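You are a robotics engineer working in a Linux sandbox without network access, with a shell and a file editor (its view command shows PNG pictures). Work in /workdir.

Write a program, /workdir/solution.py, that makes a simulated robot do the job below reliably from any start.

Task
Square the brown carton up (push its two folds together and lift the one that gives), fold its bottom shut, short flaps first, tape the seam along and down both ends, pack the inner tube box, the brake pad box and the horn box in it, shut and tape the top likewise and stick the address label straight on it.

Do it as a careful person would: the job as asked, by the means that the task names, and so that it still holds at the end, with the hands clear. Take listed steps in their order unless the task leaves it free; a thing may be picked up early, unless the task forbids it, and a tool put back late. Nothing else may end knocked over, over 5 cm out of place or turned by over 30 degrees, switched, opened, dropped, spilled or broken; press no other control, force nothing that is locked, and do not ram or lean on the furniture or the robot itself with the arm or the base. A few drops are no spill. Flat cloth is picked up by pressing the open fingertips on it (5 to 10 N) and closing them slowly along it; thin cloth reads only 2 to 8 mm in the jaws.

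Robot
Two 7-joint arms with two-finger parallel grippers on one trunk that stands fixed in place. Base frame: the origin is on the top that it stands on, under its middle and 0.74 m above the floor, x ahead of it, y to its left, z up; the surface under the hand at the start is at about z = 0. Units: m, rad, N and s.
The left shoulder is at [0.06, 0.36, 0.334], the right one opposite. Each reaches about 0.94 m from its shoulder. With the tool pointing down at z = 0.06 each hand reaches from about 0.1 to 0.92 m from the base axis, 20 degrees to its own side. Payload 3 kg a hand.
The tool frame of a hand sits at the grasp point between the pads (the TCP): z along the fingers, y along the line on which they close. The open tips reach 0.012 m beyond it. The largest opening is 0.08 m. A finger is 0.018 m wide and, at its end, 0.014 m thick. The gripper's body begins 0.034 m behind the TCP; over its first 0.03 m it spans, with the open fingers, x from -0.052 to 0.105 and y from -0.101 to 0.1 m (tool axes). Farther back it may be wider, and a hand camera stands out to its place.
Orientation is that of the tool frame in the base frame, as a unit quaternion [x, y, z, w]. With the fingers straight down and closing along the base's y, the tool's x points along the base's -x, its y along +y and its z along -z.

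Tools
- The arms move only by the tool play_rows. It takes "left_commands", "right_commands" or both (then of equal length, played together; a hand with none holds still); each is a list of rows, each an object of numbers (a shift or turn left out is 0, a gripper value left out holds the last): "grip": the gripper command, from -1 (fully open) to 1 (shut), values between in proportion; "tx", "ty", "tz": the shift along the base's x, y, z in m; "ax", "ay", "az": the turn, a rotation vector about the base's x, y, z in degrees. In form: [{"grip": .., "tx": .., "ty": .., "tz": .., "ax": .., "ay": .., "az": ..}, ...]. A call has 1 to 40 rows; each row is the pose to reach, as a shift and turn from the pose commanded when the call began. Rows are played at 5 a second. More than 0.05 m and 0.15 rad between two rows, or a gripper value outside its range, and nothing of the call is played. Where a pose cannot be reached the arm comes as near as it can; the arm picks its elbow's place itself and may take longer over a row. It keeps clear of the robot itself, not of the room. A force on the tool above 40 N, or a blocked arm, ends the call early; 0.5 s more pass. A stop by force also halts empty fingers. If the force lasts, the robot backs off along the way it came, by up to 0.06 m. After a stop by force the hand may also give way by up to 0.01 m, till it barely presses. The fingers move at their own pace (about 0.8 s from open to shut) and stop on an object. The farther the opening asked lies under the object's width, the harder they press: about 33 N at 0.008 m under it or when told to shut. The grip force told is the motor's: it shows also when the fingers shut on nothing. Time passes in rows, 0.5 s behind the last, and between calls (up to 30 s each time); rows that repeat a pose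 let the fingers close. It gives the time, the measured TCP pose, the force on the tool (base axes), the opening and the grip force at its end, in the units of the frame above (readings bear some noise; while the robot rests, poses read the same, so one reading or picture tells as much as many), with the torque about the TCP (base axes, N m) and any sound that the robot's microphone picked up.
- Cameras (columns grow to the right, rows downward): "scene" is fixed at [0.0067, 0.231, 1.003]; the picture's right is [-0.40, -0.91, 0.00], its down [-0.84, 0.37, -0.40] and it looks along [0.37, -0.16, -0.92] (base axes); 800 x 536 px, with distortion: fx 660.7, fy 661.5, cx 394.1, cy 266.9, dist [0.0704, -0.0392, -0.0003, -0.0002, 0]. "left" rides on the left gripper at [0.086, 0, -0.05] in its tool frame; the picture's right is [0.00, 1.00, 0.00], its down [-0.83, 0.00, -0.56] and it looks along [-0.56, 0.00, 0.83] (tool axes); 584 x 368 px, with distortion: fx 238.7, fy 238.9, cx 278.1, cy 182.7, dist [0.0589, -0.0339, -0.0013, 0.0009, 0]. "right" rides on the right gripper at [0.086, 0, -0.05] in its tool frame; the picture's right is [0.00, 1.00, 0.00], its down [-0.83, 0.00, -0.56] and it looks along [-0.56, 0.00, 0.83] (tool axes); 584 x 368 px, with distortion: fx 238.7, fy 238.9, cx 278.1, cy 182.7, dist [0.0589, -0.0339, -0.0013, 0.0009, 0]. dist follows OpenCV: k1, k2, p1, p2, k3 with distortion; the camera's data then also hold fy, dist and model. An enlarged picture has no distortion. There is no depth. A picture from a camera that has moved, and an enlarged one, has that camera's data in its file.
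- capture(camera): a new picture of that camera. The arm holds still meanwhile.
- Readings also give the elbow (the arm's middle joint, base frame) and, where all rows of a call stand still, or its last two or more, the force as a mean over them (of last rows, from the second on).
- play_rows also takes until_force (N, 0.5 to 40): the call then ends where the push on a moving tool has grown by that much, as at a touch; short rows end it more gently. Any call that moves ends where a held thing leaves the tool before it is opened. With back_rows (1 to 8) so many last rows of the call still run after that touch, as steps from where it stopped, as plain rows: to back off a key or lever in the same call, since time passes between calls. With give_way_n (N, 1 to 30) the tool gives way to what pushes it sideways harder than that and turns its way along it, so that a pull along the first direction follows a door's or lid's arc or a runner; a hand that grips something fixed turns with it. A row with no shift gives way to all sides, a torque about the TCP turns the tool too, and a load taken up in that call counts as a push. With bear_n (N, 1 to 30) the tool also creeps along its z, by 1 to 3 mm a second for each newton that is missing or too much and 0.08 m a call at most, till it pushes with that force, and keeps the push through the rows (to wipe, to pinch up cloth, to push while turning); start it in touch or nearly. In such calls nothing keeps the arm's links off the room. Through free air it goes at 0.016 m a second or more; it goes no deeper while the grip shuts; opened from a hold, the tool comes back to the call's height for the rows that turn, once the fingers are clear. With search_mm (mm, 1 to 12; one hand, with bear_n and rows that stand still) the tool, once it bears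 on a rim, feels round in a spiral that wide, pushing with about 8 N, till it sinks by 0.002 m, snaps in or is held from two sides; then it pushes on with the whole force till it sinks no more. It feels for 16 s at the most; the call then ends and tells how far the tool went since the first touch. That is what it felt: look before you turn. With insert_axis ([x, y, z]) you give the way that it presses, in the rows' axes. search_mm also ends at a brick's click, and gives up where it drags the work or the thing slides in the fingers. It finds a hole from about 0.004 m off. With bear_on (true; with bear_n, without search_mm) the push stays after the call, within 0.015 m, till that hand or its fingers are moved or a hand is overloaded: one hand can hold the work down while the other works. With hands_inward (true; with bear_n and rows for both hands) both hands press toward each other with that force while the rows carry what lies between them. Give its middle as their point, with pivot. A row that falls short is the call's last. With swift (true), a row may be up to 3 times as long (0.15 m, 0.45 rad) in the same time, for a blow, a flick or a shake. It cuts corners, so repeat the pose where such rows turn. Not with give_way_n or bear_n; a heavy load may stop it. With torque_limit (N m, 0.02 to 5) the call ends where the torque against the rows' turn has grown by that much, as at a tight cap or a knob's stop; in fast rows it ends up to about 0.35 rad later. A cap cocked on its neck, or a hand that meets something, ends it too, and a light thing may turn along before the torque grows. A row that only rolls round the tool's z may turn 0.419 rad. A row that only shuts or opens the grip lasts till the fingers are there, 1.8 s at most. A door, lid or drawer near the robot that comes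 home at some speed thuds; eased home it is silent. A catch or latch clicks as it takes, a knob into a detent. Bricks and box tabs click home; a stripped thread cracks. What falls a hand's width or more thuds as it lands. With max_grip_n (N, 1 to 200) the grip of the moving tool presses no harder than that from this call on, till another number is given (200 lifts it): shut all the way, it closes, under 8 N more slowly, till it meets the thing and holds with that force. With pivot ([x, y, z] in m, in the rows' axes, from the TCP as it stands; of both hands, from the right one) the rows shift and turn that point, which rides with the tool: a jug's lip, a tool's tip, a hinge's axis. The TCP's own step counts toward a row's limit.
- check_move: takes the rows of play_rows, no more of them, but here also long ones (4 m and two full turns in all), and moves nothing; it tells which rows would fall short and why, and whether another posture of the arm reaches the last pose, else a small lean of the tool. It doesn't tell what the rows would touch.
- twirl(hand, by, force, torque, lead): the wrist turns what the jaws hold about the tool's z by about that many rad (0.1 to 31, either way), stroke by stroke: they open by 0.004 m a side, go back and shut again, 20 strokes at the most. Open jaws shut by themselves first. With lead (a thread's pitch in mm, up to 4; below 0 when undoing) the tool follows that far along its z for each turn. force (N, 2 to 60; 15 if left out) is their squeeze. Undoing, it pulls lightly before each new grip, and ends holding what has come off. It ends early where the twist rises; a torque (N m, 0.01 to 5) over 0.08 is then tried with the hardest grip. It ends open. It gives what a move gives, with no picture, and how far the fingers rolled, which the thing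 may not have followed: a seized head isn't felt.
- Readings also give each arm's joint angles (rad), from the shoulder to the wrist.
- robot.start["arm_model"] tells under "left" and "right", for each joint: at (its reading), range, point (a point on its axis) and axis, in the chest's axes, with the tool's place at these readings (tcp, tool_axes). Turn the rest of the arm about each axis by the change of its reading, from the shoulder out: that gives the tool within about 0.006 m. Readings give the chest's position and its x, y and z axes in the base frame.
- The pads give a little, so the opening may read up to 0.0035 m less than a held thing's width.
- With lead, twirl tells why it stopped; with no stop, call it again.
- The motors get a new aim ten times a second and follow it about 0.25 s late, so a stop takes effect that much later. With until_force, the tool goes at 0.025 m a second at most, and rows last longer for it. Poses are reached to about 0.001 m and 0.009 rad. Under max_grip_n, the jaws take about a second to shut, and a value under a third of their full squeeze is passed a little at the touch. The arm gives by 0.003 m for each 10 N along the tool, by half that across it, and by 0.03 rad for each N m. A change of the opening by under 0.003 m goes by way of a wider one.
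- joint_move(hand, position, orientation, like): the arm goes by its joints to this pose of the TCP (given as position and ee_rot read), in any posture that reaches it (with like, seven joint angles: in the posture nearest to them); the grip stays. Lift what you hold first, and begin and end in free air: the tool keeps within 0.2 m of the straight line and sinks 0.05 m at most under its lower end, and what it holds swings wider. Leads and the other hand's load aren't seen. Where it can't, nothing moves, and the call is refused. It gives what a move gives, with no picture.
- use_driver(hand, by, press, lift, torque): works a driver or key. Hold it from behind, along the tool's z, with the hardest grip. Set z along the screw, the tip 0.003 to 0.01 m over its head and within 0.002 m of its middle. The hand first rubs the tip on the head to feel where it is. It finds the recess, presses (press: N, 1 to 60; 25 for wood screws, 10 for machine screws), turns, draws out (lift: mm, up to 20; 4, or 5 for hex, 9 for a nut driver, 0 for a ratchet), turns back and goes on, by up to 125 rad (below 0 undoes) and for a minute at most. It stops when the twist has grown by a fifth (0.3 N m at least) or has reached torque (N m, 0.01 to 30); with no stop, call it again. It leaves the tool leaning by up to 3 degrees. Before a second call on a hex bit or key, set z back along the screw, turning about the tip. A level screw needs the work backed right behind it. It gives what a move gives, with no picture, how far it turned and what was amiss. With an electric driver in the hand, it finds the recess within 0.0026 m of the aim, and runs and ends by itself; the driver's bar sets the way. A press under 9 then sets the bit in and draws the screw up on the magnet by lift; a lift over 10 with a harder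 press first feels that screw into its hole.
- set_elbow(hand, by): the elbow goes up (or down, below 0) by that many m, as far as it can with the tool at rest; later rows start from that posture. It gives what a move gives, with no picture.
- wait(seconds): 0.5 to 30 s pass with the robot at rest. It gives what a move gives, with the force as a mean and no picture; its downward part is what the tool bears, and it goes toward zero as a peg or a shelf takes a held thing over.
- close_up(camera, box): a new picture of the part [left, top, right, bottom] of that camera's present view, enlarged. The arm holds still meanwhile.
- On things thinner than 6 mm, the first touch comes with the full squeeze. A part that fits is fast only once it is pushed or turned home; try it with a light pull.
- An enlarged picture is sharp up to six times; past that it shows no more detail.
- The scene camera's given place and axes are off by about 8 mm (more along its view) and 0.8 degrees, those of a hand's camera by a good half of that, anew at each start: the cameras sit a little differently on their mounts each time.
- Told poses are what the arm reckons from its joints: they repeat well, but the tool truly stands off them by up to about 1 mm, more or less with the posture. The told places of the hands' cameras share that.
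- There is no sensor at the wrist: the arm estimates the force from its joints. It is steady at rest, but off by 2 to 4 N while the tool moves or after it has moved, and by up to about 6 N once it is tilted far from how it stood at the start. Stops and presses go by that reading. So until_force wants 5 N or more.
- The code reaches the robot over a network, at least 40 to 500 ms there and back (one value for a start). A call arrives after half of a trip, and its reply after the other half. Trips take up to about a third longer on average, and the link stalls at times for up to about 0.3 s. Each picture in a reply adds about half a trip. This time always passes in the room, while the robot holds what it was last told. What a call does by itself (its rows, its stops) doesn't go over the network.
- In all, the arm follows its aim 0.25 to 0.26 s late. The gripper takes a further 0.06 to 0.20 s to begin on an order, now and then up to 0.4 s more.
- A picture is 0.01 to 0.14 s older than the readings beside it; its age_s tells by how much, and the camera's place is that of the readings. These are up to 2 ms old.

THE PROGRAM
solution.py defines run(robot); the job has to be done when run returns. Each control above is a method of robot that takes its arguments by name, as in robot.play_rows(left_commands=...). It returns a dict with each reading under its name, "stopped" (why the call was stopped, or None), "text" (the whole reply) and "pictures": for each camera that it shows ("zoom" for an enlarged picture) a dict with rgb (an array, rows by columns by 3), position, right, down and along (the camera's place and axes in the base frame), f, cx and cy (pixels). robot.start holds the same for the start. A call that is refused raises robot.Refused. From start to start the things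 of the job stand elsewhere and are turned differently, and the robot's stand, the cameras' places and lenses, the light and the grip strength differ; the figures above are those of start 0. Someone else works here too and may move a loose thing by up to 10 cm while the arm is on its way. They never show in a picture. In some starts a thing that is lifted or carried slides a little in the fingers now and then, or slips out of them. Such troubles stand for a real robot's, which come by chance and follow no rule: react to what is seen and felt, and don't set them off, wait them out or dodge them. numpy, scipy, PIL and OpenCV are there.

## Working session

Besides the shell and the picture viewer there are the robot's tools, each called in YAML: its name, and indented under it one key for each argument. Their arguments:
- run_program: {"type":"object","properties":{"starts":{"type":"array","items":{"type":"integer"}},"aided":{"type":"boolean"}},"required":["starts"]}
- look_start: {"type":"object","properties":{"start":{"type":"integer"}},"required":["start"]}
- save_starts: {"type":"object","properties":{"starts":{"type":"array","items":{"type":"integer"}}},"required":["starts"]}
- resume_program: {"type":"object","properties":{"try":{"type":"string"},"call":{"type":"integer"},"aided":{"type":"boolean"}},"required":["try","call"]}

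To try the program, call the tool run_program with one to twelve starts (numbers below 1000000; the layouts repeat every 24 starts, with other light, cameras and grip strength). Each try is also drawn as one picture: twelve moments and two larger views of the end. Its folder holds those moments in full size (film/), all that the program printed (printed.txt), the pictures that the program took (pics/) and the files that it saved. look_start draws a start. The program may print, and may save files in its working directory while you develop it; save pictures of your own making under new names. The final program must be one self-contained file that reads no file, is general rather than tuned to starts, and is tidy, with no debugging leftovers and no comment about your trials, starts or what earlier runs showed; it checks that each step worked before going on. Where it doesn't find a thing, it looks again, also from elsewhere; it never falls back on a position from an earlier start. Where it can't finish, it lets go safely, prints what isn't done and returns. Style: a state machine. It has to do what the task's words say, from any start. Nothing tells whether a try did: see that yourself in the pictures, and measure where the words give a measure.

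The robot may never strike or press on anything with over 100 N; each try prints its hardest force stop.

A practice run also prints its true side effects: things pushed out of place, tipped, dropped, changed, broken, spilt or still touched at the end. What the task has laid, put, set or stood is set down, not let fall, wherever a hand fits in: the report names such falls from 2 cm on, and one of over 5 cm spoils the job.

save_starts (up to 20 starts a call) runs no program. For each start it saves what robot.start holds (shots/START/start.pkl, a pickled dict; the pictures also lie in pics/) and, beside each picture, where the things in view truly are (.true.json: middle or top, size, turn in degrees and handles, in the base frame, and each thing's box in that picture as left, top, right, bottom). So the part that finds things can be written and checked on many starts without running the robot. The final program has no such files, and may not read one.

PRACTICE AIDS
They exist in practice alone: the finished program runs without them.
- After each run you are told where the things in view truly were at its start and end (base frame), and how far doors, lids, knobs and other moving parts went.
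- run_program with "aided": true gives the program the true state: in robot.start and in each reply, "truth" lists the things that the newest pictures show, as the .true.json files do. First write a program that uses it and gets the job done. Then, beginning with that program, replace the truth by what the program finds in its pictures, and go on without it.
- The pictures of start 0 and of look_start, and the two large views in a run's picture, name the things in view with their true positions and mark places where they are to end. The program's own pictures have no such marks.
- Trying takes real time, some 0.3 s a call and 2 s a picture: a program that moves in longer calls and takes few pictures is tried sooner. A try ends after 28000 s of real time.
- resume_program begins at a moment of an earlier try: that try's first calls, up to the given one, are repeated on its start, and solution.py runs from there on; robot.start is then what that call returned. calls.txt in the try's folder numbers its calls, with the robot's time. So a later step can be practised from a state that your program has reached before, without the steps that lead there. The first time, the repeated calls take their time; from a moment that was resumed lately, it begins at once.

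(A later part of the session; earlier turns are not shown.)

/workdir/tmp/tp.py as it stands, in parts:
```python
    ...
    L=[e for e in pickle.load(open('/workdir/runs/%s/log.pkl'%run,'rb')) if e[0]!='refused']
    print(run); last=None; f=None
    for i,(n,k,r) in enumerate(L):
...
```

run_program:
  starts: [3,16,19,20,22,23,5,6,15,31,35,41]
  aided: true

```text
start 3: the program ran to its end; ended at 1574 s after 727 calls; force stops 0; side effects: none; picture: runs/065_start3/film.png
truly, at the start (base frame, m): brown carton middle [0.301, 0.057, 0.002], turned -88.0 degrees; inner tube box middle [0.275, 0.291, 0.025], turned 77.0 degrees; brown carton inside top [0.256, 0.055, 0.084], turned -88.0 degrees; brake pad box middle [0.27, 0.434, 0.015], turned 58.0 degrees; horn box middle [0.419, 0.413, 0.023], turned -41.0 degrees; address label middle [0.463, 0.234, 0.075], turned -89.0 degrees; carton leaflet middle [0.609, -0.172, 0.133], turned -89.0 degrees; brown carton front top flap middle [0.392, 0.06, 0.002], turned to 0.0 degrees (shut 90.0, open 0.0); brown carton back top flap middle [0.398, -0.099, 0.011], turned to 0.0 degrees (shut 90.0, open 0.0); brown carton left top flap middle [0.387, 0.095, 0.008], turned to 0.0 degrees (shut 90.0, open 0.0); label feeder middle [0.489, 0.235, 0.038], turned -89.0 degrees; brown carton back wall middle [0.307, -0.103, 0.011], turned to 178.0 degrees (shut 90.0, open 0.0); brown carton left wall middle [0.299, 0.092, 0.008], turned to 2.0 degrees (shut 90.0, open 0.0)
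truly, at the end (base frame, m): brown carton middle [0.345, 0.003, 0.052], turned -90.0 degrees; address label middle [0.301, 0.002, 0.105], turned 0.0 degrees
truly, parts that move: brown carton front top flap turns from 90 (shut) to 0 (open) degrees: 0 at the start, -102.4 to 90.3 on the way, 90.2 at the end; brown carton back top flap turns from 90 (shut) to 0 (open) degrees: 0 at the start, -104.4 to 90.3 on the way, 90.1 at the end; brown carton left top flap turns from 90 (shut) to 0 (open) degrees: 0 at the start, -114.8 to 112.3 on the way, 89.9 at the end; brown carton back wall turns from 90 (shut) to 0 (open) degrees: 178 at the start, 45.9 to 178 on the way, 92.4 at the end; brown carton left wall turns from 90 (shut) to 0 (open) degrees: 2 at the start, 2 to 134.1 on the way, 87.6 at the end; brown carton right top flap turns from 90 (shut) to 0 (open) degrees: -0 at the start, -120.2 to 115.9 on the way, 89.9 at the end; brown carton right wall turns from 90 (shut) to 0 (open) degrees: 2 at the start, 2 to 88.9 on the way, 87.6 at the end; brown carton right bottom flap turns from 90 (shut) to 0 (open) degrees: -0 at the start, -0 to 122.4 on the way, 89.7 at the end
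END finish 721 1574.3

start 16: the program ran to its end; ended at 1614 s after 745 calls; force stops 0; side effects: none; picture: runs/065_start16/film.png
truly, at the start (base frame, m): brown carton middle [0.369, 0.028, 0.002], turned -95.0 degrees; inner tube box middle [0.281, 0.234, 0.025], turned -55.0 degrees; brown carton inside top [0.325, 0.032, 0.084], turned -95.0 degrees; brake pad box middle [0.275, 0.364, 0.015], turned 159.0 degrees; horn box middle [0.418, 0.419, 0.023], turned 179.0 degrees; address label middle [0.469, 0.235, 0.075], turned -88.0 degrees; carton leaflet middle [0.626, -0.063, 0.133], turned -86.0 degrees; brown carton left top flap middle [0.459, 0.055, 0.008], turned to 0.0 degrees (shut 90.0, open 0.0); brown carton front top flap middle [0.46, 0.019, 0.002], turned to 0.0 degrees (shut 90.0, open 0.0); brown carton left wall middle [0.372, 0.063, 0.008], turned to 2.0 degrees (shut 90.0, open 0.0); label feeder middle [0.495, 0.236, 0.038], turned -88.0 degrees; brown carton back top flap middle [0.446, -0.14, 0.011], turned to 0.0 degrees (shut 90.0, open 0.0); brown carton left bottom flap middle [0.285, 0.07, 0.008], turned to 0.0 degrees (shut 90.0, open 0.0); brown carton back wall middle [0.355, -0.132, 0.011], turned to 178.0 degrees (shut 90.0, open 0.0); brown carton front bottom flap middle [0.278, 0.036, 0.002], turned to 0.0 degrees (shut 90.0, open 0.0); brown carton back bottom flap middle [0.264, -0.123, 0.011], turned to 0.0 degrees (shut 90.0, open 0.0)
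truly, at the end (base frame, m): brown carton middle [0.334, 0.0, 0.052], turned -90.0 degrees; address label middle [0.292, 0.003, 0.105], turned 0.0 degrees
truly, parts that move: brown carton left top flap turns from 90 (shut) to 0 (open) degrees: 0 at the start, -114.1 to 113.1 on the way, 89.9 at the end; brown carton front top flap turns from 90 (shut) to 0 (open) degrees: 0 at the start, -102.6 to 90.3 on the way, 90.2 at the end; brown carton left wall turns from 90 (shut) to 0 (open) degrees: 2 at the start, 2 to 133.8 on the way, 87.7 at the end; brown carton back top flap turns from 90 (shut) to 0 (open) degrees: 0 at the start, -105.3 to 90.3 on the way, 90.2 at the end; brown carton left bottom flap turns from 90 (shut) to 0 (open) degrees: 0 at the start, 0 to 124.2 on the way, 89.7 at the end; brown carton back wall turns from 90 (shut) to 0 (open) degrees: 178 at the start, 46.2 to 178 on the way, 92.3 at the end; brown carton front bottom flap turns from 90 (shut) to 0 (open) degrees: 0 at the start, -103.4 to 90.3 on the way, 90 at the end; brown carton back bottom flap turns from 90 (shut) to 0 (open) degrees: 0 at the start, -104.2 to 90.3 on the way, 90 at the end
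spread_long: the long flaps did not stay open
END finish 743 1613.8

start 19: the program ran to its end; ended at 2103 s after 891 calls; force stops 1, the hardest at 40 N; side effects: none; picture: runs/065_start19/film.png
truly, at the start (base frame, m): inner tube box middle [0.34, 0.233, 0.025], turned -155.0 degrees; brown carton inside top [0.205, 0.018, 0.084], turned -85.0 degrees; brake pad box middle [0.163, 0.218, 0.015], turned -19.0 degrees; horn box middle [0.324, 0.349, 0.023], turned 38.0 degrees; address label middle [0.492, 0.23, 0.075], turned -75.0 degrees; carton leaflet middle [0.618, -0.082, 0.133], turned -92.0 degrees; label feeder middle [0.517, 0.237, 0.038], turned -75.0 degrees; brown carton left top flap middle [0.333, 0.066, 0.008], turned to 0.0 degrees (shut 90.0, open 0.0); brown carton front top flap middle [0.34, 0.031, 0.002], turned to 0.0 degrees (shut 90.0, open 0.0); brown carton back top flap middle [0.355, -0.128, 0.011], turned to 0.0 degrees (shut 90.0, open 0.0); brown carton left wall middle [0.246, 0.057, 0.008], turned to 2.0 degrees (shut 90.0, open 0.0); brown carton back wall middle [0.264, -0.137, 0.011], turned to 178.0 degrees (shut 90.0, open 0.0)
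truly, at the end (base frame, m): brown carton middle [0.358, 0.001, 0.052], turned -91.0 degrees; address label middle [0.316, -0.006, 0.105], turned 179.0 degrees; red tape gun middle [0.405, -0.38, 0.029], turned 1.0 degrees
truly, parts that move: brown carton left top flap turns from 90 (shut) to 0 (open) degrees: 0 at the start, -114.8 to 113.9 on the way, 89.9 at the end; brown carton front top flap turns from 90 (shut) to 0 (open) degrees: 0 at the start, -103.1 to 90.3 on the way, 90.2 at the end; brown carton back top flap turns from 90 (shut) to 0 (open) degrees: 0 at the start, -104.2 to 90.3 on the way, 90.2 at the end; brown carton left wall turns from 90 (shut) to 0 (open) degrees: 2 at the start, 2 to 134 on the way, 87.6 at the end; brown carton back wall turns from 90 (shut) to 0 (open) degrees: 178 at the start, 46 to 178 on the way, 92.4 at the end; brown carton back bottom flap turns from 90 (shut) to 0 (open) degrees: 0 at the start, -102.9 to 90.3 on the way, 90 at the end; brown carton front bottom flap turns from 90 (shut) to 0 (open) degrees: 0 at the start, -103.2 to 90.3 on the way, 90 at the end; brown carton left bottom flap turns from 90 (shut) to 0 (open) degrees: 0 at the start, 0 to 123.7 on the way, 89.7 at the end
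make_room: stopped in row 3 (right hand): the force on the tool passed its limit
pack: stopped in row 7 (left hand): the held thing left the tool; the commanded 
pack: the carton seems to have moved
tape: the left arm finds no way
END finish 883 2103.2

start 20: the program ran to its end; ended at 1702 s after 792 calls; force stops 0; side effects: none; picture: runs/065_start20/film.png
truly, at the start (base frame, m): brown carton middle [0.238, 0.226, 0.002], turned -64.0 degrees; inner tube box middle [0.232, 0.418, 0.025], turned -167.0 degrees; brown carton inside top [0.198, 0.206, 0.084], turned -64.0 degrees; brake pad box middle [0.292, 0.529, 0.015], turned 178.0 degrees; horn box middle [0.337, 0.623, 0.023], turned 80.0 degrees; address label middle [0.434, 0.455, 0.075], turned -103.0 degrees; carton leaflet middle [0.596, 0.135, 0.133], turned -98.0 degrees; label feeder middle [0.459, 0.449, 0.038], turned -103.0 degrees; brown carton back top flap middle [0.391, 0.123, 0.011], turned to 0.0 degrees (shut 90.0, open 0.0); brown carton left top flap middle [0.3, 0.296, 0.008], turned to 0.0 degrees (shut 90.0, open 0.0); brown carton front top flap middle [0.319, 0.266, 0.002], turned to 0.0 degrees (shut 90.0, open 0.0); brown carton back wall middle [0.309, 0.082, 0.011], turned to 178.0 degrees (shut 90.0, open 0.0); brown carton left wall middle [0.222, 0.257, 0.008], turned to 2.0 degrees (shut 90.0, open 0.0)
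truly, at the end (base frame, m): brown carton middle [0.37, 0.07, 0.052], turned -90.0 degrees; address label middle [0.328, 0.06, 0.105], turned 180.0 degrees; label feeder middle [0.459, 0.449, 0.038], turned -103.0 degrees
truly, parts that move: brown carton back top flap turns from 90 (shut) to 0 (open) degrees: 0 at the start, -104.8 to 90.3 on the way, 90.1 at the end; brown carton left top flap turns from 90 (shut) to 0 (open) degrees: 0 at the start, -118.7 to 115.8 on the way, 89.9 at the end; brown carton front top flap turns from 90 (shut) to 0 (open) degrees: 0 at the start, -103.1 to 90.3 on the way, 90.2 at the end; brown carton back wall turns from 90 (shut) to 0 (open) degrees: 178 at the start, 45.8 to 178 on the way, 92.4 at the end; brown carton left wall turns from 90 (shut) to 0 (open) degrees: 2 at the start, 2 to 134.2 on the way, 87.6 at the end; brown carton right wall turns from 90 (shut) to 0 (open) degrees: 2 at the start, 2 to 89 on the way, 87.6 at the end; brown carton right bottom flap turns from 90 (shut) to 0 (open) degrees: -0 at the start, -0 to 123.4 on the way, 89.7 at the end; brown carton right top flap turns from 90 (shut) to 0 (open) degrees: -0 at the start, -115.7 to 114.6 on the way, 89.9 at the end
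END finish 789 1701.8

start 22: the program ran to its end; ended at 1666 s after 743 calls; force stops 0; side effects: none; picture: runs/065_start22/film.png
truly, at the start (base frame, m): brown carton middle [0.22, 0.058, 0.002], turned -85.0 degrees; inner tube box middle [0.179, 0.248, 0.025], turned 149.0 degrees; brown carton inside top [0.175, 0.053, 0.084], turned -85.0 degrees; brake pad box middle [0.304, 0.375, 0.015], turned 116.0 degrees; horn box middle [0.348, 0.226, 0.023], turned 169.0 degrees; address label middle [0.499, 0.255, 0.075], turned -103.0 degrees; red tape gun middle [0.334, -0.393, 0.029], turned -23.0 degrees; carton leaflet middle [0.641, -0.062, 0.133], turned -90.0 degrees; label feeder middle [0.524, 0.249, 0.038], turned -103.0 degrees; brown carton back top flap middle [0.325, -0.093, 0.011], turned to 0.0 degrees (shut 90.0, open 0.0)
truly, at the end (base frame, m): brown carton middle [0.354, 0.004, 0.052], turned -91.0 degrees; address label middle [0.314, -0.009, 0.105], turned 179.0 degrees; red tape gun middle [0.334, -0.393, 0.029], turned -23.0 degrees
truly, parts that move: brown carton back top flap turns from 90 (shut) to 0 (open) degrees: 0 at the start, -104.9 to 90.3 on the way, 90.2 at the end; brown carton right top flap turns from 90 (shut) to 0 (open) degrees: -0 at the start, -119 to 114 on the way, 90 at the end; brown carton right wall turns from 90 (shut) to 0 (open) degrees: 2 at the start, 2 to 88.6 on the way, 87.7 at the end; brown carton back wall turns from 90 (shut) to 0 (open) degrees: 178 at the start, 46.1 to 178 on the way, 92.3 at the end; brown carton back bottom flap turns from 90 (shut) to 0 (open) degrees: 0 at the start, -102.5 to 90.3 on the way, 90 at the end; brown carton front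 top flap turns from 90 (shut) to 0 (open) degrees: 0 at the start, -102.8 to 90.3 on the way, 90.2 at the end; brown carton left top flap turns from 90 (shut) to 0 (open) degrees: 0 at the start, -116.4 to 112.9 on the way, 89.9 at the end; brown carton left wall turns from 90 (shut) to 0 (open) degrees: 2 at the start, 2 to 133.9 on the way, 87.7 at the end
make_room: stopped in row 9 (left hand): the force on the tool changed by as muc
END finish 740 1665.9

start 23: the program ran to its end; ended at 1609 s after 787 calls; force stops 0; side effects: none; picture: runs/065_start23/film.png
truly, at the start (base frame, m): brown carton middle [0.24, 0.208, 0.002], turned -79.0 degrees; inner tube box middle [0.432, 0.603, 0.025], turned -115.0 degrees; brown carton inside top [0.196, 0.199, 0.084], turned -79.0 degrees; brake pad box middle [0.185, 0.534, 0.015], turned -157.0 degrees; horn box middle [0.372, 0.449, 0.023], turned -98.0 degrees; address label middle [0.482, 0.434, 0.075], turned -89.0 degrees; carton leaflet middle [0.601, 0.129, 0.133], turned -92.0 degrees; brown carton back top flap middle [0.361, 0.069, 0.011], turned to 0.0 degrees (shut 90.0, open 0.0); label feeder middle [0.508, 0.435, 0.038], turned -89.0 degrees; brown carton back wall middle [0.271, 0.051, 0.011], turned to 178.0 degrees (shut 90.0, open 0.0); brown carton front top flap middle [0.33, 0.226, 0.002], turned to 0.0 degrees (shut 90.0, open 0.0); red tape gun middle [0.279, -0.175, 0.029], turned -13.0 degrees; brown carton left top flap middle [0.319, 0.26, 0.008], turned to 0.0 degrees (shut 90.0, open 0.0)
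truly, at the end (base frame, m): brown carton middle [0.371, 0.09, 0.052], turned -90.0 degrees; address label middle [0.328, 0.082, 0.105], turned -180.0 degrees; label feeder middle [0.508, 0.435, 0.038], turned -88.0 degrees
truly, parts that move: brown carton back top flap turns from 90 (shut) to 0 (open) degrees: 0 at the start, -103.5 to 90.3 on the way, 90.2 at the end; brown carton back wall turns from 90 (shut) to 0 (open) degrees: 178 at the start, 46.1 to 178 on the way, 92.4 at the end; brown carton front top flap turns from 90 (shut) to 0 (open) degrees: 0 at the start, -104 to 90.3 on the way, 90.2 at the end; brown carton left top flap turns from 90 (shut) to 0 (open) degrees: 0 at the start, -117.3 to 115.5 on the way, 89.9 at the end; brown carton right top flap turns from 90 (shut) to 0 (open) degrees: -0 at the start, -116.9 to 113.8 on the way, 89.9 at the end; brown carton right wall turns from 90 (shut) to 0 (open) degrees: 2 at the start, 2 to 88.5 on the way, 87.6 at the end; brown carton right bottom flap turns from 90 (shut) to 0 (open) degrees: -0 at the start, -0 to 121.4 on the way, 89.7 at the end; brown carton back bottom flap turns from 90 (shut) to 0 (open) degrees: 0 at the start, -102.6 to 90.3 on the way, 90 at the end
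END finish 782 1608.5

start 5: the program ran to its end; ended at 2567 s after 1238 calls; force stops 0; side effects: none; picture: runs/065_start5/film.png
truly, at the start (base frame, m): brown carton middle [0.291, 0.122, 0.002], turned -79.0 degrees; inner tube box middle [0.24, 0.324, 0.025], turned 150.0 degrees; brown carton inside top [0.247, 0.114, 0.084], turned -79.0 degrees; brake pad box middle [0.348, 0.327, 0.015], turned -76.0 degrees; horn box middle [0.428, 0.47, 0.023], turned 77.0 degrees; address label middle [0.441, 0.33, 0.075], turned -98.0 degrees; carton leaflet middle [0.575, -0.06, 0.133], turned -91.0 degrees; brown carton back top flap middle [0.411, -0.017, 0.011], turned to 0.0 degrees (shut 90.0, open 0.0); brown carton front top flap middle [0.38, 0.14, 0.002], turned to 0.0 degrees (shut 90.0, open 0.0); brown carton left top flap middle [0.37, 0.174, 0.008], turned to 0.0 degrees (shut 90.0, open 0.0); brown carton back wall middle [0.322, -0.035, 0.011], turned to 178.0 degrees (shut 90.0, open 0.0); label feeder middle [0.466, 0.326, 0.038], turned -98.0 degrees; brown carton left wall middle [0.284, 0.157, 0.008], turned to 2.0 degrees (shut 90.0, open 0.0); brown carton back bottom flap middle [0.232, -0.052, 0.011], turned to 0.0 degrees (shut 90.0, open 0.0); brown carton front bottom flap middle [0.201, 0.104, 0.002], turned to 0.0 degrees (shut 90.0, open 0.0); brown carton left bottom flap middle [0.198, 0.14, 0.008], turned to 0.0 degrees (shut 90.0, open 0.0)
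truly, at the end (base frame, m): brown carton middle [0.371, 0.039, 0.052], turned -90.0 degrees; address label middle [0.331, 0.04, 0.105], turned 0.0 degrees; label feeder middle [0.466, 0.326, 0.038], turned -98.0 degrees
truly, parts that move: brown carton back top flap turns from 90 (shut) to 0 (open) degrees: 0 at the start, -104.2 to 90.3 on the way, 90.1 at the end; brown carton front top flap turns from 90 (shut) to 0 (open) degrees: 0 at the start, -102 to 90.3 on the way, 90.2 at the end; brown carton left top flap turns from 90 (shut) to 0 (open) degrees: 0 at the start, -114.7 to 114.5 on the way, 89.9 at the end; brown carton back wall turns from 90 (shut) to 0 (open) degrees: 178 at the start, 45.8 to 178 on the way, 92.3 at the end; brown carton left wall turns from 90 (shut) to 0 (open) degrees: 2 at the start, 2 to 134.2 on the way, 87.7 at the end; brown carton back bottom flap turns from 90 (shut) to 0 (open) degrees: 0 at the start, -102.9 to 90.3 on the way, 90 at the end; brown carton front bottom flap turns from 90 (shut) to 0 (open) degrees: 0 at the start, -103.3 to 90.3 on the way, 90 at the end; brown carton left bottom flap turns from 90 (shut) to 0 (open) degrees: 0 at the start, 0 to 123.4 on the way, 89.7 at the end
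tape: the left arm finds no way
tape: the left arm finds no way
tape: the left arm finds no way
END finish 1230 2566.8

start 6: the program ran to its end; ended at 1584 s after 746 calls; force stops 0; side effects: none; picture: runs/065_start6/film.png
truly, at the start (base frame, m): brown carton middle [0.251, 0.003, 0.002], turned -105.0 degrees; inner tube box middle [0.26, 0.239, 0.025], turned 161.0 degrees; brown carton inside top [0.208, 0.015, 0.084], turned -105.0 degrees; brake pad box middle [0.363, 0.412, 0.015], turned -118.0 degrees; horn box middle [0.228, 0.341, 0.023], turned -3.0 degrees; address label middle [0.378, 0.245, 0.075], turned -90.0 degrees; carton leaflet middle [0.636, -0.12, 0.133], turned -90.0 degrees; label feeder middle [0.404, 0.245, 0.038], turned -90.0 degrees; brown carton left top flap middle [0.345, 0.014, 0.008], turned to 0.0 degrees (shut 90.0, open 0.0); brown carton front top flap middle [0.34, -0.02, 0.002], turned to 0.0 degrees (shut 90.0, open 0.0); brown carton left wall middle [0.261, 0.037, 0.008], turned to 2.0 degrees (shut 90.0, open 0.0)
truly, at the end (base frame, m): brown carton middle [0.333, 0.004, 0.052], turned -89.0 degrees; address label middle [0.293, 0.004, 0.105], turned 1.0 degrees
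truly, parts that move: brown carton left top flap turns from 90 (shut) to 0 (open) degrees: 0 at the start, -106.3 to 112.7 on the way, 89.9 at the end; brown carton front top flap turns from 90 (shut) to 0 (open) degrees: 0 at the start, -102.9 to 90.3 on the way, 90.2 at the end; brown carton left wall turns from 90 (shut) to 0 (open) degrees: 2 at the start, 2 to 133.9 on the way, 87.7 at the end; brown carton right top flap turns from 90 (shut) to 0 (open) degrees: -0 at the start, -120.3 to 115.7 on the way, 89.9 at the end; brown carton back top flap turns from 90 (shut) to 0 (open) degrees: 0 at the start, -105 to 90.3 on the way, 90.2 at the end; brown carton right wall turns from 90 (shut) to 0 (open) degrees: 2 at the start, 2 to 133.9 on the way, 87.7 at the end; brown carton back wall turns from 90 (shut) to 0 (open) degrees: 178 at the start, 46.1 to 178 on the way, 92.3 at the end; brown carton back bottom flap turns from 90 (shut) to 0 (open) degrees: 0 at the start, -103.4 to 90.3 on the way, 90 at the end
END finish 741 1583.6

start 15: the program ran to its end; ended at 1174 s after 659 calls; force stops 0; side effects: none; picture: runs/065_start15/film.png
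truly, at the start (base frame, m): brown carton middle [0.258, 0.088, 0.002], turned -107.0 degrees; inner tube box middle [0.245, 0.332, 0.025], turned -42.0 degrees; brown carton inside top [0.215, 0.101, 0.084], turned -107.0 degrees; brake pad box middle [0.288, 0.524, 0.015], turned 43.0 degrees; horn box middle [0.398, 0.324, 0.023], turned -157.0 degrees; address label middle [0.508, 0.294, 0.075], turned -98.0 degrees; carton leaflet middle [0.624, -0.065, 0.133], turned -93.0 degrees; label feeder middle [0.533, 0.29, 0.038], turned -98.0 degrees; brown carton left top flap middle [0.352, 0.095, 0.008], turned to 0.0 degrees (shut 90.0, open 0.0); brown carton front top flap middle [0.345, 0.061, 0.002], turned to 0.0 degrees (shut 90.0, open 0.0); brown carton left wall middle [0.268, 0.121, 0.008], turned to 2.0 degrees (shut 90.0, open 0.0); brown carton back top flap middle [0.297, -0.092, 0.011], turned to 0.0 degrees (shut 90.0, open 0.0)
truly, at the end (base frame, m): brown carton middle [0.187, 0.005, 0.132], turned -87.0 degrees; inner tube box middle [0.321, 0.426, 0.025], turned 45.0 degrees; brown carton inside top [0.269, 0.01, 0.176], turned -87.0 degrees; brake pad box middle [0.288, 0.524, 0.015], turned 43.0 degrees; horn box middle [0.398, 0.324, 0.023], turned -157.0 degrees; address label middle [0.508, 0.294, 0.075], turned -98.0 degrees; brown carton right bottom flap middle [0.275, -0.069, 0.178], turned to 90.0 degrees (shut 90.0, open 0.0); brown carton back bottom flap middle [0.31, 0.006, 0.182], turned to 90.3 degrees (shut 90.0, open 0.0); brown carton front bottom flap middle [0.228, 0.008, 0.182], turned to 90.3 degrees (shut 90.0, open 0.0); brown carton left bottom flap middle [0.263, 0.083, 0.178], turned to 90.0 degrees (shut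 90.0, open 0.0); brown carton right wall middle [0.275, -0.11, 0.132], turned to 87.7 degrees (shut 90.0, open 0.0); brown carton back wall middle [0.351, 0.008, 0.132], turned to 92.3 degrees (shut 90.0, open 0.0); brown carton left wall middle [0.263, 0.123, 0.132], turned to 87.7 degrees (shut 90.0, open 0.0); brown carton right top flap middle [0.275, -0.11, 0.044], turned to 0.0 degrees (shut 90.0, open 0.0); red tape gun middle [0.268, -0.208, 0.085], turned -82.0 degrees; brown carton front top flap middle [0.187, 0.005, 0.04], turned to 0.3 degrees (shut 90.0, open 0.0)
truly, parts that move: brown carton left top flap turns from 90 (shut) to 0 (open) degrees: 0 at the start, 0 to 0 on the way, 0 at the end; brown carton front top flap turns from 90 (shut) to 0 (open) degrees: 0 at the start, 0 to 2.1 on the way, 0.3 at the end; brown carton left wall turns from 90 (shut) to 0 (open) degrees: 2 at the start, 2 to 134.2 on the way, 87.7 at the end; brown carton back top flap turns from 90 (shut) to 0 (open) degrees: 0 at the start, 0 to 2.9 on the way, 1.6 at the end; brown carton back wall turns from 90 (shut) to 0 (open) degrees: 178 at the start, 45.8 to 178 on the way, 92.3 at the end; brown carton back bottom flap turns from 90 (shut) to 0 (open) degrees: 0 at the start, -103 to 90.3 on the way, 90.3 at the end; brown carton front bottom flap turns from 90 (shut) to 0 (open) degrees: 0 at the start, -103.1 to 90.3 on the way, 90.3 at the end; brown carton left bottom flap turns from 90 (shut) to 0 (open) degrees: 0 at the start, 0 to 123.9 on the way, 90 at the end
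tape: stopped in row 17 (right hand): the held thing left the tool; the commande
fold_long: the gun is not to be seen
fold_long: the gun is not to be seen
fold_long: the gun is not to be seen
fold_long: the gun is not to be seen
fold_long: the gun is not to be seen
Not done: the step fold_long and those after it.
END fold_long 657 1174.2

start 31: the program ran to its end; ended at 1906 s after 746 calls; force stops 0; side effects: none; picture: runs/065_start31/film.png
truly, at the start (base frame, m): brown carton middle [0.301, 0.015, 0.002], turned -71.0 degrees; inner tube box middle [0.198, 0.25, 0.025], turned 152.0 degrees; brown carton inside top [0.259, 0.0, 0.084], turned -71.0 degrees; horn box middle [0.332, 0.244, 0.023], turned 73.0 degrees; address label middle [0.507, 0.202, 0.075], turned -74.0 degrees; carton leaflet middle [0.625, -0.106, 0.133], turned -84.0 degrees; label feeder middle [0.532, 0.209, 0.038], turned -74.0 degrees; brown carton back top flap middle [0.439, -0.107, 0.011], turned to 0.0 degrees (shut 90.0, open 0.0); brown carton front top flap middle [0.388, 0.044, 0.002], turned to 0.0 degrees (shut 90.0, open 0.0); brown carton left top flap middle [0.373, 0.076, 0.008], turned to 0.0 degrees (shut 90.0, open 0.0); brown carton back wall middle [0.353, -0.137, 0.011], turned to 178.0 degrees (shut 90.0, open 0.0); brown carton left wall middle [0.29, 0.048, 0.008], turned to 2.0 degrees (shut 90.0, open 0.0)
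truly, at the end (base frame, m): brown carton middle [0.357, 0.0, 0.052], turned -91.0 degrees; address label middle [0.314, -0.006, 0.105], turned 179.0 degrees; red tape gun middle [0.325, -0.401, 0.029], turned 4.0 degrees
truly, parts that move: brown carton back top flap turns from 90 (shut) to 0 (open) degrees: 0 at the start, -104.6 to 90.3 on the way, 90.2 at the end; brown carton front top flap turns from 90 (shut) to 0 (open) degrees: 0 at the start, -103 to 90.3 on the way, 90.2 at the end; brown carton left top flap turns from 90 (shut) to 0 (open) degrees: 0 at the start, -114.5 to 113.2 on the way, 89.9 at the end; brown carton back wall turns from 90 (shut) to 0 (open) degrees: 178 at the start, 46.4 to 178 on the way, 92 at the end; brown carton left wall turns from 90 (shut) to 0 (open) degrees: 2 at the start, 2 to 133.6 on the way, 88 at the end; brown carton back bottom flap turns from 90 (shut) to 0 (open) degrees: 0 at the start, -103 to 90.3 on the way, 90 at the end; brown carton front bottom flap turns from 90 (shut) to 0 (open) degrees: 0 at the start, -103.9 to 90.3 on the way, 90 at the end; brown carton left bottom flap turns from 90 (shut) to 0 (open) degrees: 0 at the start, 0 to 123 on the way, 89.7 at the end
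END finish 740 1905.7

start 35: the program ran to its end; ended at 3089 s after 1423 calls; force stops 1, the hardest at 40 N; side effects: none; picture: runs/065_start35/film.png
truly, at the start (base frame, m): brown carton middle [0.221, 0.217, 0.002], turned -106.0 degrees; inner tube box middle [0.224, 0.443, 0.025], turned -64.0 degrees; brown carton inside top [0.178, 0.229, 0.084], turned -106.0 degrees; brake pad box middle [0.403, 0.58, 0.015], turned -33.0 degrees; horn box middle [0.352, 0.445, 0.023], turned 123.0 degrees; address label middle [0.489, 0.432, 0.075], turned -89.0 degrees; carton leaflet middle [0.585, 0.028, 0.133], turned -101.0 degrees; label feeder middle [0.515, 0.432, 0.038], turned -89.0 degrees; brown carton back top flap middle [0.266, 0.038, 0.011], turned to 0.0 degrees (shut 90.0, open 0.0); brown carton right top flap middle [0.252, 0.005, 0.005], turned to -0.0 degrees (shut 90.0, open 0.0); brown carton front top flap middle [0.309, 0.192, 0.002], turned to 0.0 degrees (shut 90.0, open 0.0); red tape gun middle [0.246, -0.181, 0.029], turned -17.0 degrees; brown carton left top flap middle [0.315, 0.227, 0.008], turned to 0.0 degrees (shut 90.0, open 0.0); brown carton back wall middle [0.178, 0.063, 0.011], turned to 178.0 degrees (shut 90.0, open 0.0); brown carton right wall middle [0.168, 0.029, 0.005], turned to 2.0 degrees (shut 90.0, open 0.0)
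truly, at the end (base frame, m): brown carton middle [0.37, 0.086, 0.052], turned -90.0 degrees; address label middle [0.328, 0.076, 0.105], turned -180.0 degrees; label feeder middle [0.514, 0.432, 0.038], turned -89.0 degrees
truly, parts that move: brown carton back top flap turns from 90 (shut) to 0 (open) degrees: 0 at the start, -105.2 to 90.3 on the way, 90.1 at the end; brown carton right top flap turns from 90 (shut) to 0 (open) degrees: -0 at the start, -119.3 to 116.3 on the way, 89.9 at the end; brown carton front top flap turns from 90 (shut) to 0 (open) degrees: 0 at the start, -103.5 to 90.3 on the way, 90.2 at the end; brown carton left top flap turns from 90 (shut) to 0 (open) degrees: 0 at the start, -115.2 to 114 on the way, 89.9 at the end; brown carton back wall turns from 90 (shut) to 0 (open) degrees: 178 at the start, 46.1 to 178 on the way, 92.4 at the end; brown carton right wall turns from 90 (shut) to 0 (open) degrees: 2 at the start, 2 to 133.9 on the way, 87.6 at the end; brown carton right bottom flap turns from 90 (shut) to 0 (open) degrees: -0 at the start, -0 to 123.5 on the way, 89.7 at the end; brown carton back bottom flap turns from 90 (shut) to 0 (open) degrees: 0 at the start, -103.3 to 90.3 on the way, 90 at the end
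square: the right arm finds no way
pack: the fingers missed the horn box
tape: stopped (right hand): the force on the tool passed its limit at 40 N (the 
tape: the left arm finds no way
tape: the left arm finds no way
tape: the left arm finds no way
END finish 1413 3089.0

start 41: the program ran to its end; ended at 1505 s after 728 calls; force stops 0; side effects: none; picture: runs/065_start41/film.png
truly, at the start (base frame, m): brown carton middle [0.285, 0.199, 0.002], turned -68.0 degrees; inner tube box middle [0.247, 0.641, 0.025], turned -137.0 degrees; brown carton inside top [0.244, 0.182, 0.084], turned -68.0 degrees; brake pad box middle [0.459, 0.622, 0.015], turned -22.0 degrees; horn box middle [0.297, 0.434, 0.023], turned 50.0 degrees; address label middle [0.425, 0.451, 0.075], turned -105.0 degrees; label feeder middle [0.45, 0.445, 0.038], turned -105.0 degrees; carton leaflet middle [0.629, 0.132, 0.133], turned -88.0 degrees; brown carton back top flap middle [0.431, 0.086, 0.011], turned to 0.0 degrees (shut 90.0, open 0.0); brown carton back wall middle [0.346, 0.051, 0.011], turned to 178.0 degrees (shut 90.0, open 0.0); brown carton left top flap middle [0.353, 0.265, 0.008], turned to 0.0 degrees (shut 90.0, open 0.0); brown carton front top flap middle [0.37, 0.234, 0.002], turned to 0.0 degrees (shut 90.0, open 0.0); red tape gun middle [0.337, -0.175, 0.029], turned -19.0 degrees; brown carton right bottom flap middle [0.279, -0.015, 0.005], turned to -0.0 degrees (shut 90.0, open 0.0); brown carton back bottom flap middle [0.262, 0.016, 0.011], turned to 0.0 degrees (shut 90.0, open 0.0); brown carton left wall middle [0.272, 0.231, 0.008], turned to 2.0 degrees (shut 90.0, open 0.0)
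truly, at the end (base frame, m): brown carton middle [0.334, 0.004, 0.052], turned -90.0 degrees; address label middle [0.293, -0.003, 0.105], turned -179.0 degrees; label feeder middle [0.45, 0.445, 0.038], turned -105.0 degrees
truly, parts that move: brown carton back top flap turns from 90 (shut) to 0 (open) degrees: 0 at the start, -104.6 to 90.3 on the way, 90.2 at the end; brown carton back wall turns from 90 (shut) to 0 (open) degrees: 178 at the start, 45.8 to 178 on the way, 92.3 at the end; brown carton left top flap turns from 90 (shut) to 0 (open) degrees: 0 at the start, -118.2 to 115.6 on the way, 89.9 at the end; brown carton front top flap turns from 90 (shut) to 0 (open) degrees: 0 at the start, -103.2 to 90.3 on the way, 90.2 at the end; brown carton right bottom flap turns from 90 (shut) to 0 (open) degrees: -0 at the start, -0 to 122.4 on the way, 89.7 at the end; brown carton back bottom flap turns from 90 (shut) to 0 (open) degrees: 0 at the start, -102.7 to 90.3 on the way, 90 at the end; brown carton left wall turns from 90 (shut) to 0 (open) degrees: 2 at the start, 2 to 134.2 on the way, 87.7 at the end; brown carton right wall turns from 90 (shut) to 0 (open) degrees: 2 at the start, 2 to 88.9 on the way, 87.7 at the end
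pack: the carton seems to have moved
END finish 723 1504.6
```

```bash
cd /workdir; for s in 5 35 19; do echo == $s; grep -n -B3 -A1 "no way\|missed\|passed its\|seems" runs/065_start$s/log.txt | cut -c1-280 | head -50; done
```

```text
== 5
21-572 fold_short: [#8 16] (276,-5,-1 a88 m0.92) err(-0.2,0.3,0.7,0.0 a0) fl[ 60 -62 60 -60]/[ 65 -60 67 -59]
22-593 fold_long: [#0 25] (251,0,-0 a88 m0.94) err(-0.4,-0.2,0.7,0.0 a0) fl[ 63 -63 63 -60]/[ 65 -60 67 -59] [#0 25] [#0 5 |l pole 5@2/19] (252,-0,0 a88 m0.00) err(1.1,-0.7,0.7,0.0 a-0) fl[90 90 90 90]/[90 90 90 90]
23-655 tape: gun err(-1.3,-0.7,-0) m0.89 [#0 18] r-gun w22.0 hw20.9(x1.3 z-0.0 a-0.1) hw20.9(x1.2 z-0.1 a-0.1) [#0 7 |r leaflet 7@28/41] hw20.6(x1.1 z0.2 a-0.0)
24:tape: the left arm finds no way
25- (252,0,0 a88 m0.00) err(1.0,0.2,0.8,-0.1 a-0) fl[90 90 90 90]/[90 90 90 90] put[ 29. -46.]
26-719 fold_long: [#0 25] (274,0,0 a88 m0.00) err(1.1,0.0,0.7,0.0 a0) fl[90 90 90 90]/[90 90 90 90] [#0 25] (251,-0,-0 a88 m0.00) err(0.9,-0.2,0.7,-0.0 a0) fl[90 90 90 90]/[90 90 90 90] [#0 25] [#0 5 |l pole 5@2/19] (251,-0,0 a88 m0.00) err(0.7,-0.4,0.8,0.1 a0) fl[90 90 90 90]/[9
27-791 tape: gun err(-1.1,-0.3,1) m0.89 [#0 18] r-gun w22.0 hw21.0(x1.1 z-0.1 a0.2) hw20.9(x1.4 z0.3 a0.5) [#0 9 |r leaflet 9@28/41] hw20.6(x1.4 z-0.3 a0.2)
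28:tape: the left arm finds no way
29- (250,0,-0 a88 m0.00) err(0.5,0.3,0.8,-0.1 a-0) fl[90 90 90 90]/[90 90 90 90] put[ 29. -46.]
30-844 fold_long: [#0 25] (274,-0,0 a88 m0.00) err(0.8,-0.0,0.7,0.0 a0) fl[90 90 90 90]/[90 90 90 90] [#0 25] (251,0,-0 a88 m0.00) err(0.8,0.0,0.7,-0.1 a0) fl[90 90 90 90]/[90 90 90 90] [#0 25] [#0 5 |l pole 5@2/19] (251,-1,-0 a88 m0.00) err(1.0,-0.5,0.8,-0.0 a-0) fl[90 90 90 90]
31-917 tape: gun err(-1.6,-0.7,1) m0.90 [#0 18] r-gun w22.0 hw20.9(x1.8 z0.1 a-0.2) hw20.9(x1.9 z0.4 a-0.1) [#0 9 |r leaflet 9@28/41] hw20.7(x1.2 z0.5 a0.4)
32:tape: the left arm finds no way
33- (251,0,-0 a87 m0.00) err(0.5,0.4,0.8,-0.1 a-0) fl[90 90 90 90]/[90 90 90 90] put[ 29. -46.]
== 35
4-88 make_room: gun err(-1.6,0.3,-0) m0.90 [#0 16] r-gun w22.0 hw20.9(x1.6 z-0.0 a-0.2) hw20.7(x1.7 z0.2 a0.1) put[ 33. -33.]
5-113 make_room: [#1 25] (308,63,-1 a2 m0.96) err(0.6,0.6,0.4,-0.2 a-0)
6-137 square: [#1 1 apart 180 arms 91 |l joints 16@0/34 at table 6 |r self 1@0/34]
7:square: the right arm finds no way
8- (308,63,-1 a2 m0.96) err(0.8,0.4,0.4,-0.2 a-0)
--
21-502 pack: inner err(-0.6,1.6,0) m0.62 [#2 15] l-inne w51.0 [#0 25] put[28.  5.] (276,-3,-2 a88 m0.92) err(1.0,0.1,0.7,-0.2 a-0) fl[-70 -61 -68 -61]/[-70 -61 -68 -60]
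22-540 pack: brake err(1.2,0.4,0) m0.84 [#0 15] l-brak w45.5 [#0 25] put[28. -1.] (276,2,-2 a87 m0.92) err(0.9,0.6,0.7,-0.2 a-0) fl[-70 -62 -67 -61]/[-70 -61 -68 -60]
23-575 pack: horn  err(0.3,4.1,0) m0.65 [#2 15 |l joints 23@0/5 at label 5] l-horn
24:pack: the fingers missed the horn box
25- (276,1,-2 a88 m0.93) err(0.9,0.1,0.7,-0.0 a-0) fl[-70 -61 -67 -61]/[-70 -61 -68 -60]
--
27-647 fold_short: [#8 16] (276,3,-2 a87 m0.90) err(-0.2,1.1,0.7,-0.1 a-0) fl[ 64 -63 59 -62]/[ 67 -61 66 -60]
28-667 fold_long: [#0 25] (251,1,0 a88 m0.95) err(0.5,0.6,0.7,-0.0 a0) fl[ 63 -61 58 -61]/[ 67 -61 66 -60] [#0 25] [#0 5 |l pole 5@2/19] (252,1,1 a87 m0.00) err(0.6,-0.5,0.7,-0.2 a-0) fl[90 90 90 90]/[90 90 90 90]
29-724 tape: gun err(-1.8,-0.1,-0) m0.91 [#0 18] r-gun w22.0 hw20.8(x1.0 z-0.0 a-0.2) hw20.7(x1.3 z0.5 a-0.2) [#0 1 |r leaflet 1@31/41]
30:tape: stopped (right hand): the force on the tool passed its limit at 40 N (the readings are from after the stop); the commanded pose is now the measured one
31- (253,1,1 a87 m0.90) err(1.5,0.7,0.7,0.3 a-0) fl[90 92 90 49]/[89 48 89 48] put[ 33. -33.]
32-761 fold_long: [#0 25] (273,1,0 a88 m0.88) err(1.8,0.6,0.7,0.1 a0) fl[92 92 91 50]/[89 47 89 48] [#0 25] (250,1,0 a88 m0.87) err(1.2,0.5,0.7,0.3 a0) fl[92 92 90 49]/[89 47 89 48] [#0 25] [#0 5 |l pole 5@2/19] (249,1,0 a87 m0.00) err(0.7,0.1,0.7,-0.0 a-0) fl[90 90 90 90]/[90 90
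33-835 tape: gun err(-1.1,0.1,0) m0.92 [#0 18] r-gun w22.0 hw20.8(x1.6 z-0.2 a0.2) hw20.7(x1.1 z0.3 a-0.1) [#0 6 |r leaflet 6@31/41] hw20.5(x2.0 z-0.1 a0.4)
34:tape: the left arm finds no way
35- (250,1,0 a87 m0.00) err(1.5,1.0,0.7,0.2 a-0) fl[90 90 90 90]/[90 90 90 90] put[ 33. -33.]
36-890 fold_long: [#0 25] (274,2,-0 a88 m0.00) err(1.8,0.8,0.7,-0.0 a0) fl[90 90 90 90]/[90 90 90 90] [#0 25] (250,1,-0 a88 m0.00) err(1.5,0.7,0.7,0.1 a0) fl[90 90 90 90]/[90 90 90 90] [#0 25] [#0 4 |l pole 4@2/19] (249,1,-0 a88 m0.00) err(0.6,-0.1,0.7,-0.1 a0) fl[90 90 90 90]/[9
37-964 tape: gun err(-0.6,-0.4,-0) m0.90 [#0 18] r-gun w22.0 hw20.8(x0.8 z-0.3 a-0.1) hw20.7(x0.6 z0.5 a-0.2) [#0 7 |r leaflet 7@31/41] hw20.4(x1.1 z0.0 a0.3)
38:tape: the left arm finds no way
39- (250,1,-0 a87 m0.00) err(1.4,0.6,0.7,0.1 a-0) fl[90 90 90 90]/[90 90 90 90] put[ 33. -33.]
40-1018 fold_long: [#0 25] (274,2,-0 a88 m0.00) err(2.1,1.3,0.7,0.1 a-0) fl[90 90 90 90]/[90 90 90 90] [#0 25] (250,0,0 a88 m0.00) err(1.8,0.4,0.7,0.0 a0) fl[90 90 90 90]/[90 90 90 90] [#0 25] [#0 5 |l pole 5@2/19] (249,0,0 a88 m0.00) err(0.9,0.1,0.7,-0.1 a0) fl[90 90 90 90]/[90 
41-1093 tape: gun err(-0.6,-0.5,-0) m0.90 [#0 18] r-gun w22.0 hw20.7(x1.7 z-0.5 a0.0) hw20.5(x0.7 z0.2 a-0.2) [#0 5 |r leaflet 5@31/41] hw20.5(x1.2 z0.7 a0.1)
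42:tape: the left arm finds no way
43- (250,0,0 a87 m0.00) err(1.5,1.1,0.7,0.1 a-0) fl[90 90 90 90]/[90 90 90 90] put[ 33. -33.]
== 19
3-51 make_room: horn  err(0.4,0.7,1) m0.59 [#3 15] l-horn w54.9 put[42. 43.]
4-69 make_room: inner err(-0.1,0.8,1) m0.62 [#3 15] l-inne w50.8 put[54. 43.]
5-88 make_room: [#1 25]
6:make_room: stopped in row 3 (right hand): the force on the tool passed its limit at 40 N (the readings are from after the stop); the commanded pose is now the measured one
7- (257,-52,6 a2 m0.96) err(-0.1,0.5,0.4,0.1 a-0)
--
22-pack: stopped in row 7 (left hand): the held thing left the tool; the commanded pose is now the measured one
23- (274,-4,-1 a88 m0.91) err(0.2,0.6,0.7,0.0 a-0) fl[-70 -60 -67 -59]/[-71 -61 -68 -60] brake err(-0.4,1.5,1) m0.73
24-483 pack: brake err(-0.0,1.9,0) m0.73 [#2 15] l-brak w45.6 [#0 25]
25:pack: the carton seems to have moved
26- (275,-5,-1 a88 m0.92) err(0.7,0.0,0.7,-0.0 a-0) fl[-70 -60 -67 -59]/[-71 -61 -68 -60] put[29. 50.]
--
29-601 fold_short: [#8 16] (275,-1,-1 a88 m0.91) err(-0.8,0.7,0.7,0.1 a-0) fl[ 60 -62 60 -61]/[ 66 -61 66 -60]
30-622 fold_long: [#0 25] [#0 25] (276,-1,-1 a87 m0.00) err(1.0,0.3,0.7,-0.1 a-1) fl[90 90 90 90]/[90 90 90 90]
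31-654 tape: gun err(-1.9,0.7,-0) m0.88 [#0 18] r-gun w21.8 hw20.5(x2.2 z-0.2 a0.1) hw20.4(x2.2 z-0.1 a-0.2) [#0 25] hw22.0(x2.9 z0.4 a4.6)
32:tape: the left arm finds no way
33- (276,-1,-1 a87 m0.00) err(0.2,0.6,0.7,-0.1 a-0) fl[90 90 90 90]/[90 90 90 90] put[ 37. -40.]
```

```bash
cd /workdir; sed -i 's/^    print(run); last=None/    print(run); last=None/' tmp/tp.py; grep -n "tape:" runs/065_start15/log.txt | cut -c1-300; python3 tmp/lr.py 065_start15 0 236 262 right "red tape gun" | cut -c1-200
```

```text
10:221 tape: gun err(-2.7,0.6,0) m0.86 [#0 18] r-gun w22.0 hw20.7(x2.3 z0.1 a0.1) hw20.6(x2.8 z0.2 a0.8) [#0 25] hw44.1(x-1.2 z4.3 a24.7) [#0 25] hw44.7(x-2.0 z4.1 a24.5) [#1 25]
11:tape: stopped in row 17 (right hand): the held thing left the tool; the commanded pose is now the measured one
236 play_ r[ 325 -463 31] z[-20 -2 -98] F[-1 0 -1] w22.0 C[268 6 131] 2.0 [90 90 90 90] red tape gun[ 359 -441 29] y7.0 t0
237 wait r[ 325 -463 31] z[-21 -2 -98] F[-1 1 -1] w22.0 C[268 6 131] 2.0 [90 90 90 90] red tape gun[ 359 -441 29] y7.0 t0
239 play_ r[ 324 -463 61] z[-21 -3 -98] F[-2 1 -6] w22.0 C[268 6 131] 2.0 [90 90 90 90] red tape gun[ 359 -442 59] y7.0 t1
240 play_ r[ 374 -463 191] z[-21 -3 -98] F[-1 -1 -6] w22.0 C[268 6 131] 2.0 [90 90 90 90] red tape gun[ 409 -441 188] y7.0 t1
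241 wait r[ 374 -463 191] z[-21 -3 -98] F[-1 -1 -6] w22.0 C[268 6 131] 2.0 [90 90 90 90] red tape gun[ 409 -441 188] y7.0 t1
243 joint r[ 388 -160 616] z[ 7 47 -88] F[-2 1 -6] w22.0 C[268 6 131] 2.0 [90 90 90 90] red tape gun[ 429 -157 608] y-21.0 t35
244 joint r[263 194 422] z[-98 -4 20] F[-0 1 -6] w22.0 C[268 6 131] 2.0 [90 90 90 90] red tape gun[245 212 390] y178.0 t115
245 wait r[264 194 423] z[-98 -4 21] F[-0 -0 -4] w22.0 C[268 6 131] 2.0 [90 90 90 90] red tape gun[245 212 390] y178.0 t115
247 joint r[264 194 423] z[-97 -3 -23] F[ 1 0 -7] w22.0 C[268 6 131] 2.0 [90 90 90 90] red tape gun[261 213 386] y87.0 t90
248 wait r[264 194 422] z[-97 -3 -23] F[ 1 0 -6] w22.0 C[268 6 131] 2.0 [90 90 90 90] red tape gun[261 213 386] y91.0 t90
250 play_ r[265 156 317] z[-97 1 -23] F[-2 -0 -6] w22.0 C[268 6 131] 2.0 [90 90 90 90] red tape gun[262 180 284] y90.0 t90
251 play_ r[266 131 318] z[-97 2 -23] F[ 0 5 -6] w22.0 C[268 6 131] 2.0 [90 90 90 90] red tape gun[263 156 285] y90.0 t90
252 play_ r[266 129 318] z[-97 2 -23] F[-0 5 -6] w22.0 C[268 6 131] 2.0 [90 90 90 90] red tape gun[263 154 286] y90.0 t90 rip
253 play_ r[265 152 378] z[-97 -4 -24] F[-1 2 -7] w22.0 C[268 6 131] 2.0 [90 90 90 90] red tape gun[263 168 339] y-63.0 t89 rip
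254 play_ r[265 154 373] z[-97 -4 -23] F[ 0 3 12] w22.0 C[268 6 131] 2.0 [90 90 90 90] red tape gun[263 169 334] y-72.0 t89 rip
255 play_ r[266 126 373] z[-97 -4 -23] F[-0 4 8] w22.0 C[268 6 131] 2.0 [90 90 90 90] red tape gun[264 142 334] y-76.0 t89 rip
256 play_ r[266 126 373] z[-97 -4 -23] F[0 3 9] w22.0 C[268 6 131] 2.0 [90 90 90 90] red tape gun[264 142 334] y-76.0 t89
257 joint r[266 126 373] z[-97 -4 -23] F[0 2 9] w22.0 C[268 6 131] 2.0 [90 90 90 90] red tape gun[264 142 334] y-76.0 t89
258 joint r[266 126 373] z[-97 -4 -23] F[-1 3 8] w22.0 C[268 5 131] 2.0 [90 90 90 90] red tape gun[264 142 334] y-76.0 t89
259 joint r[266 126 373] z[-97 -4 -23] F[-0 3 8] w22.0 C[268 5 131] 2.0 [90 90 90 90] red tape gun[263 142 334] y-75.0 t89
260 joint r[266 126 373] z[-97 -4 -23] F[-1 3 9] w22.0 C[268 5 131] 2.0 [90 90 90 90] red tape gun[263 142 334] y-75.0 t89
261 play_ r[ 277 -202 339] z[-98 14 -16] F[-1 0 0] w22.4 C[267 5 131] 2.1 [90 90 90 90] red tape gun[ 274 -163 327] y92.0 t90 rip, rip, rip, rip, rip
262 joint r[ 277 -202 339] z[-98 14 -16] F[-0 2 0] w22.4 C[267 5 131] 2.2 [90 90 90 90] red tape gun[ 274 -163 327] y92.0 t90
```

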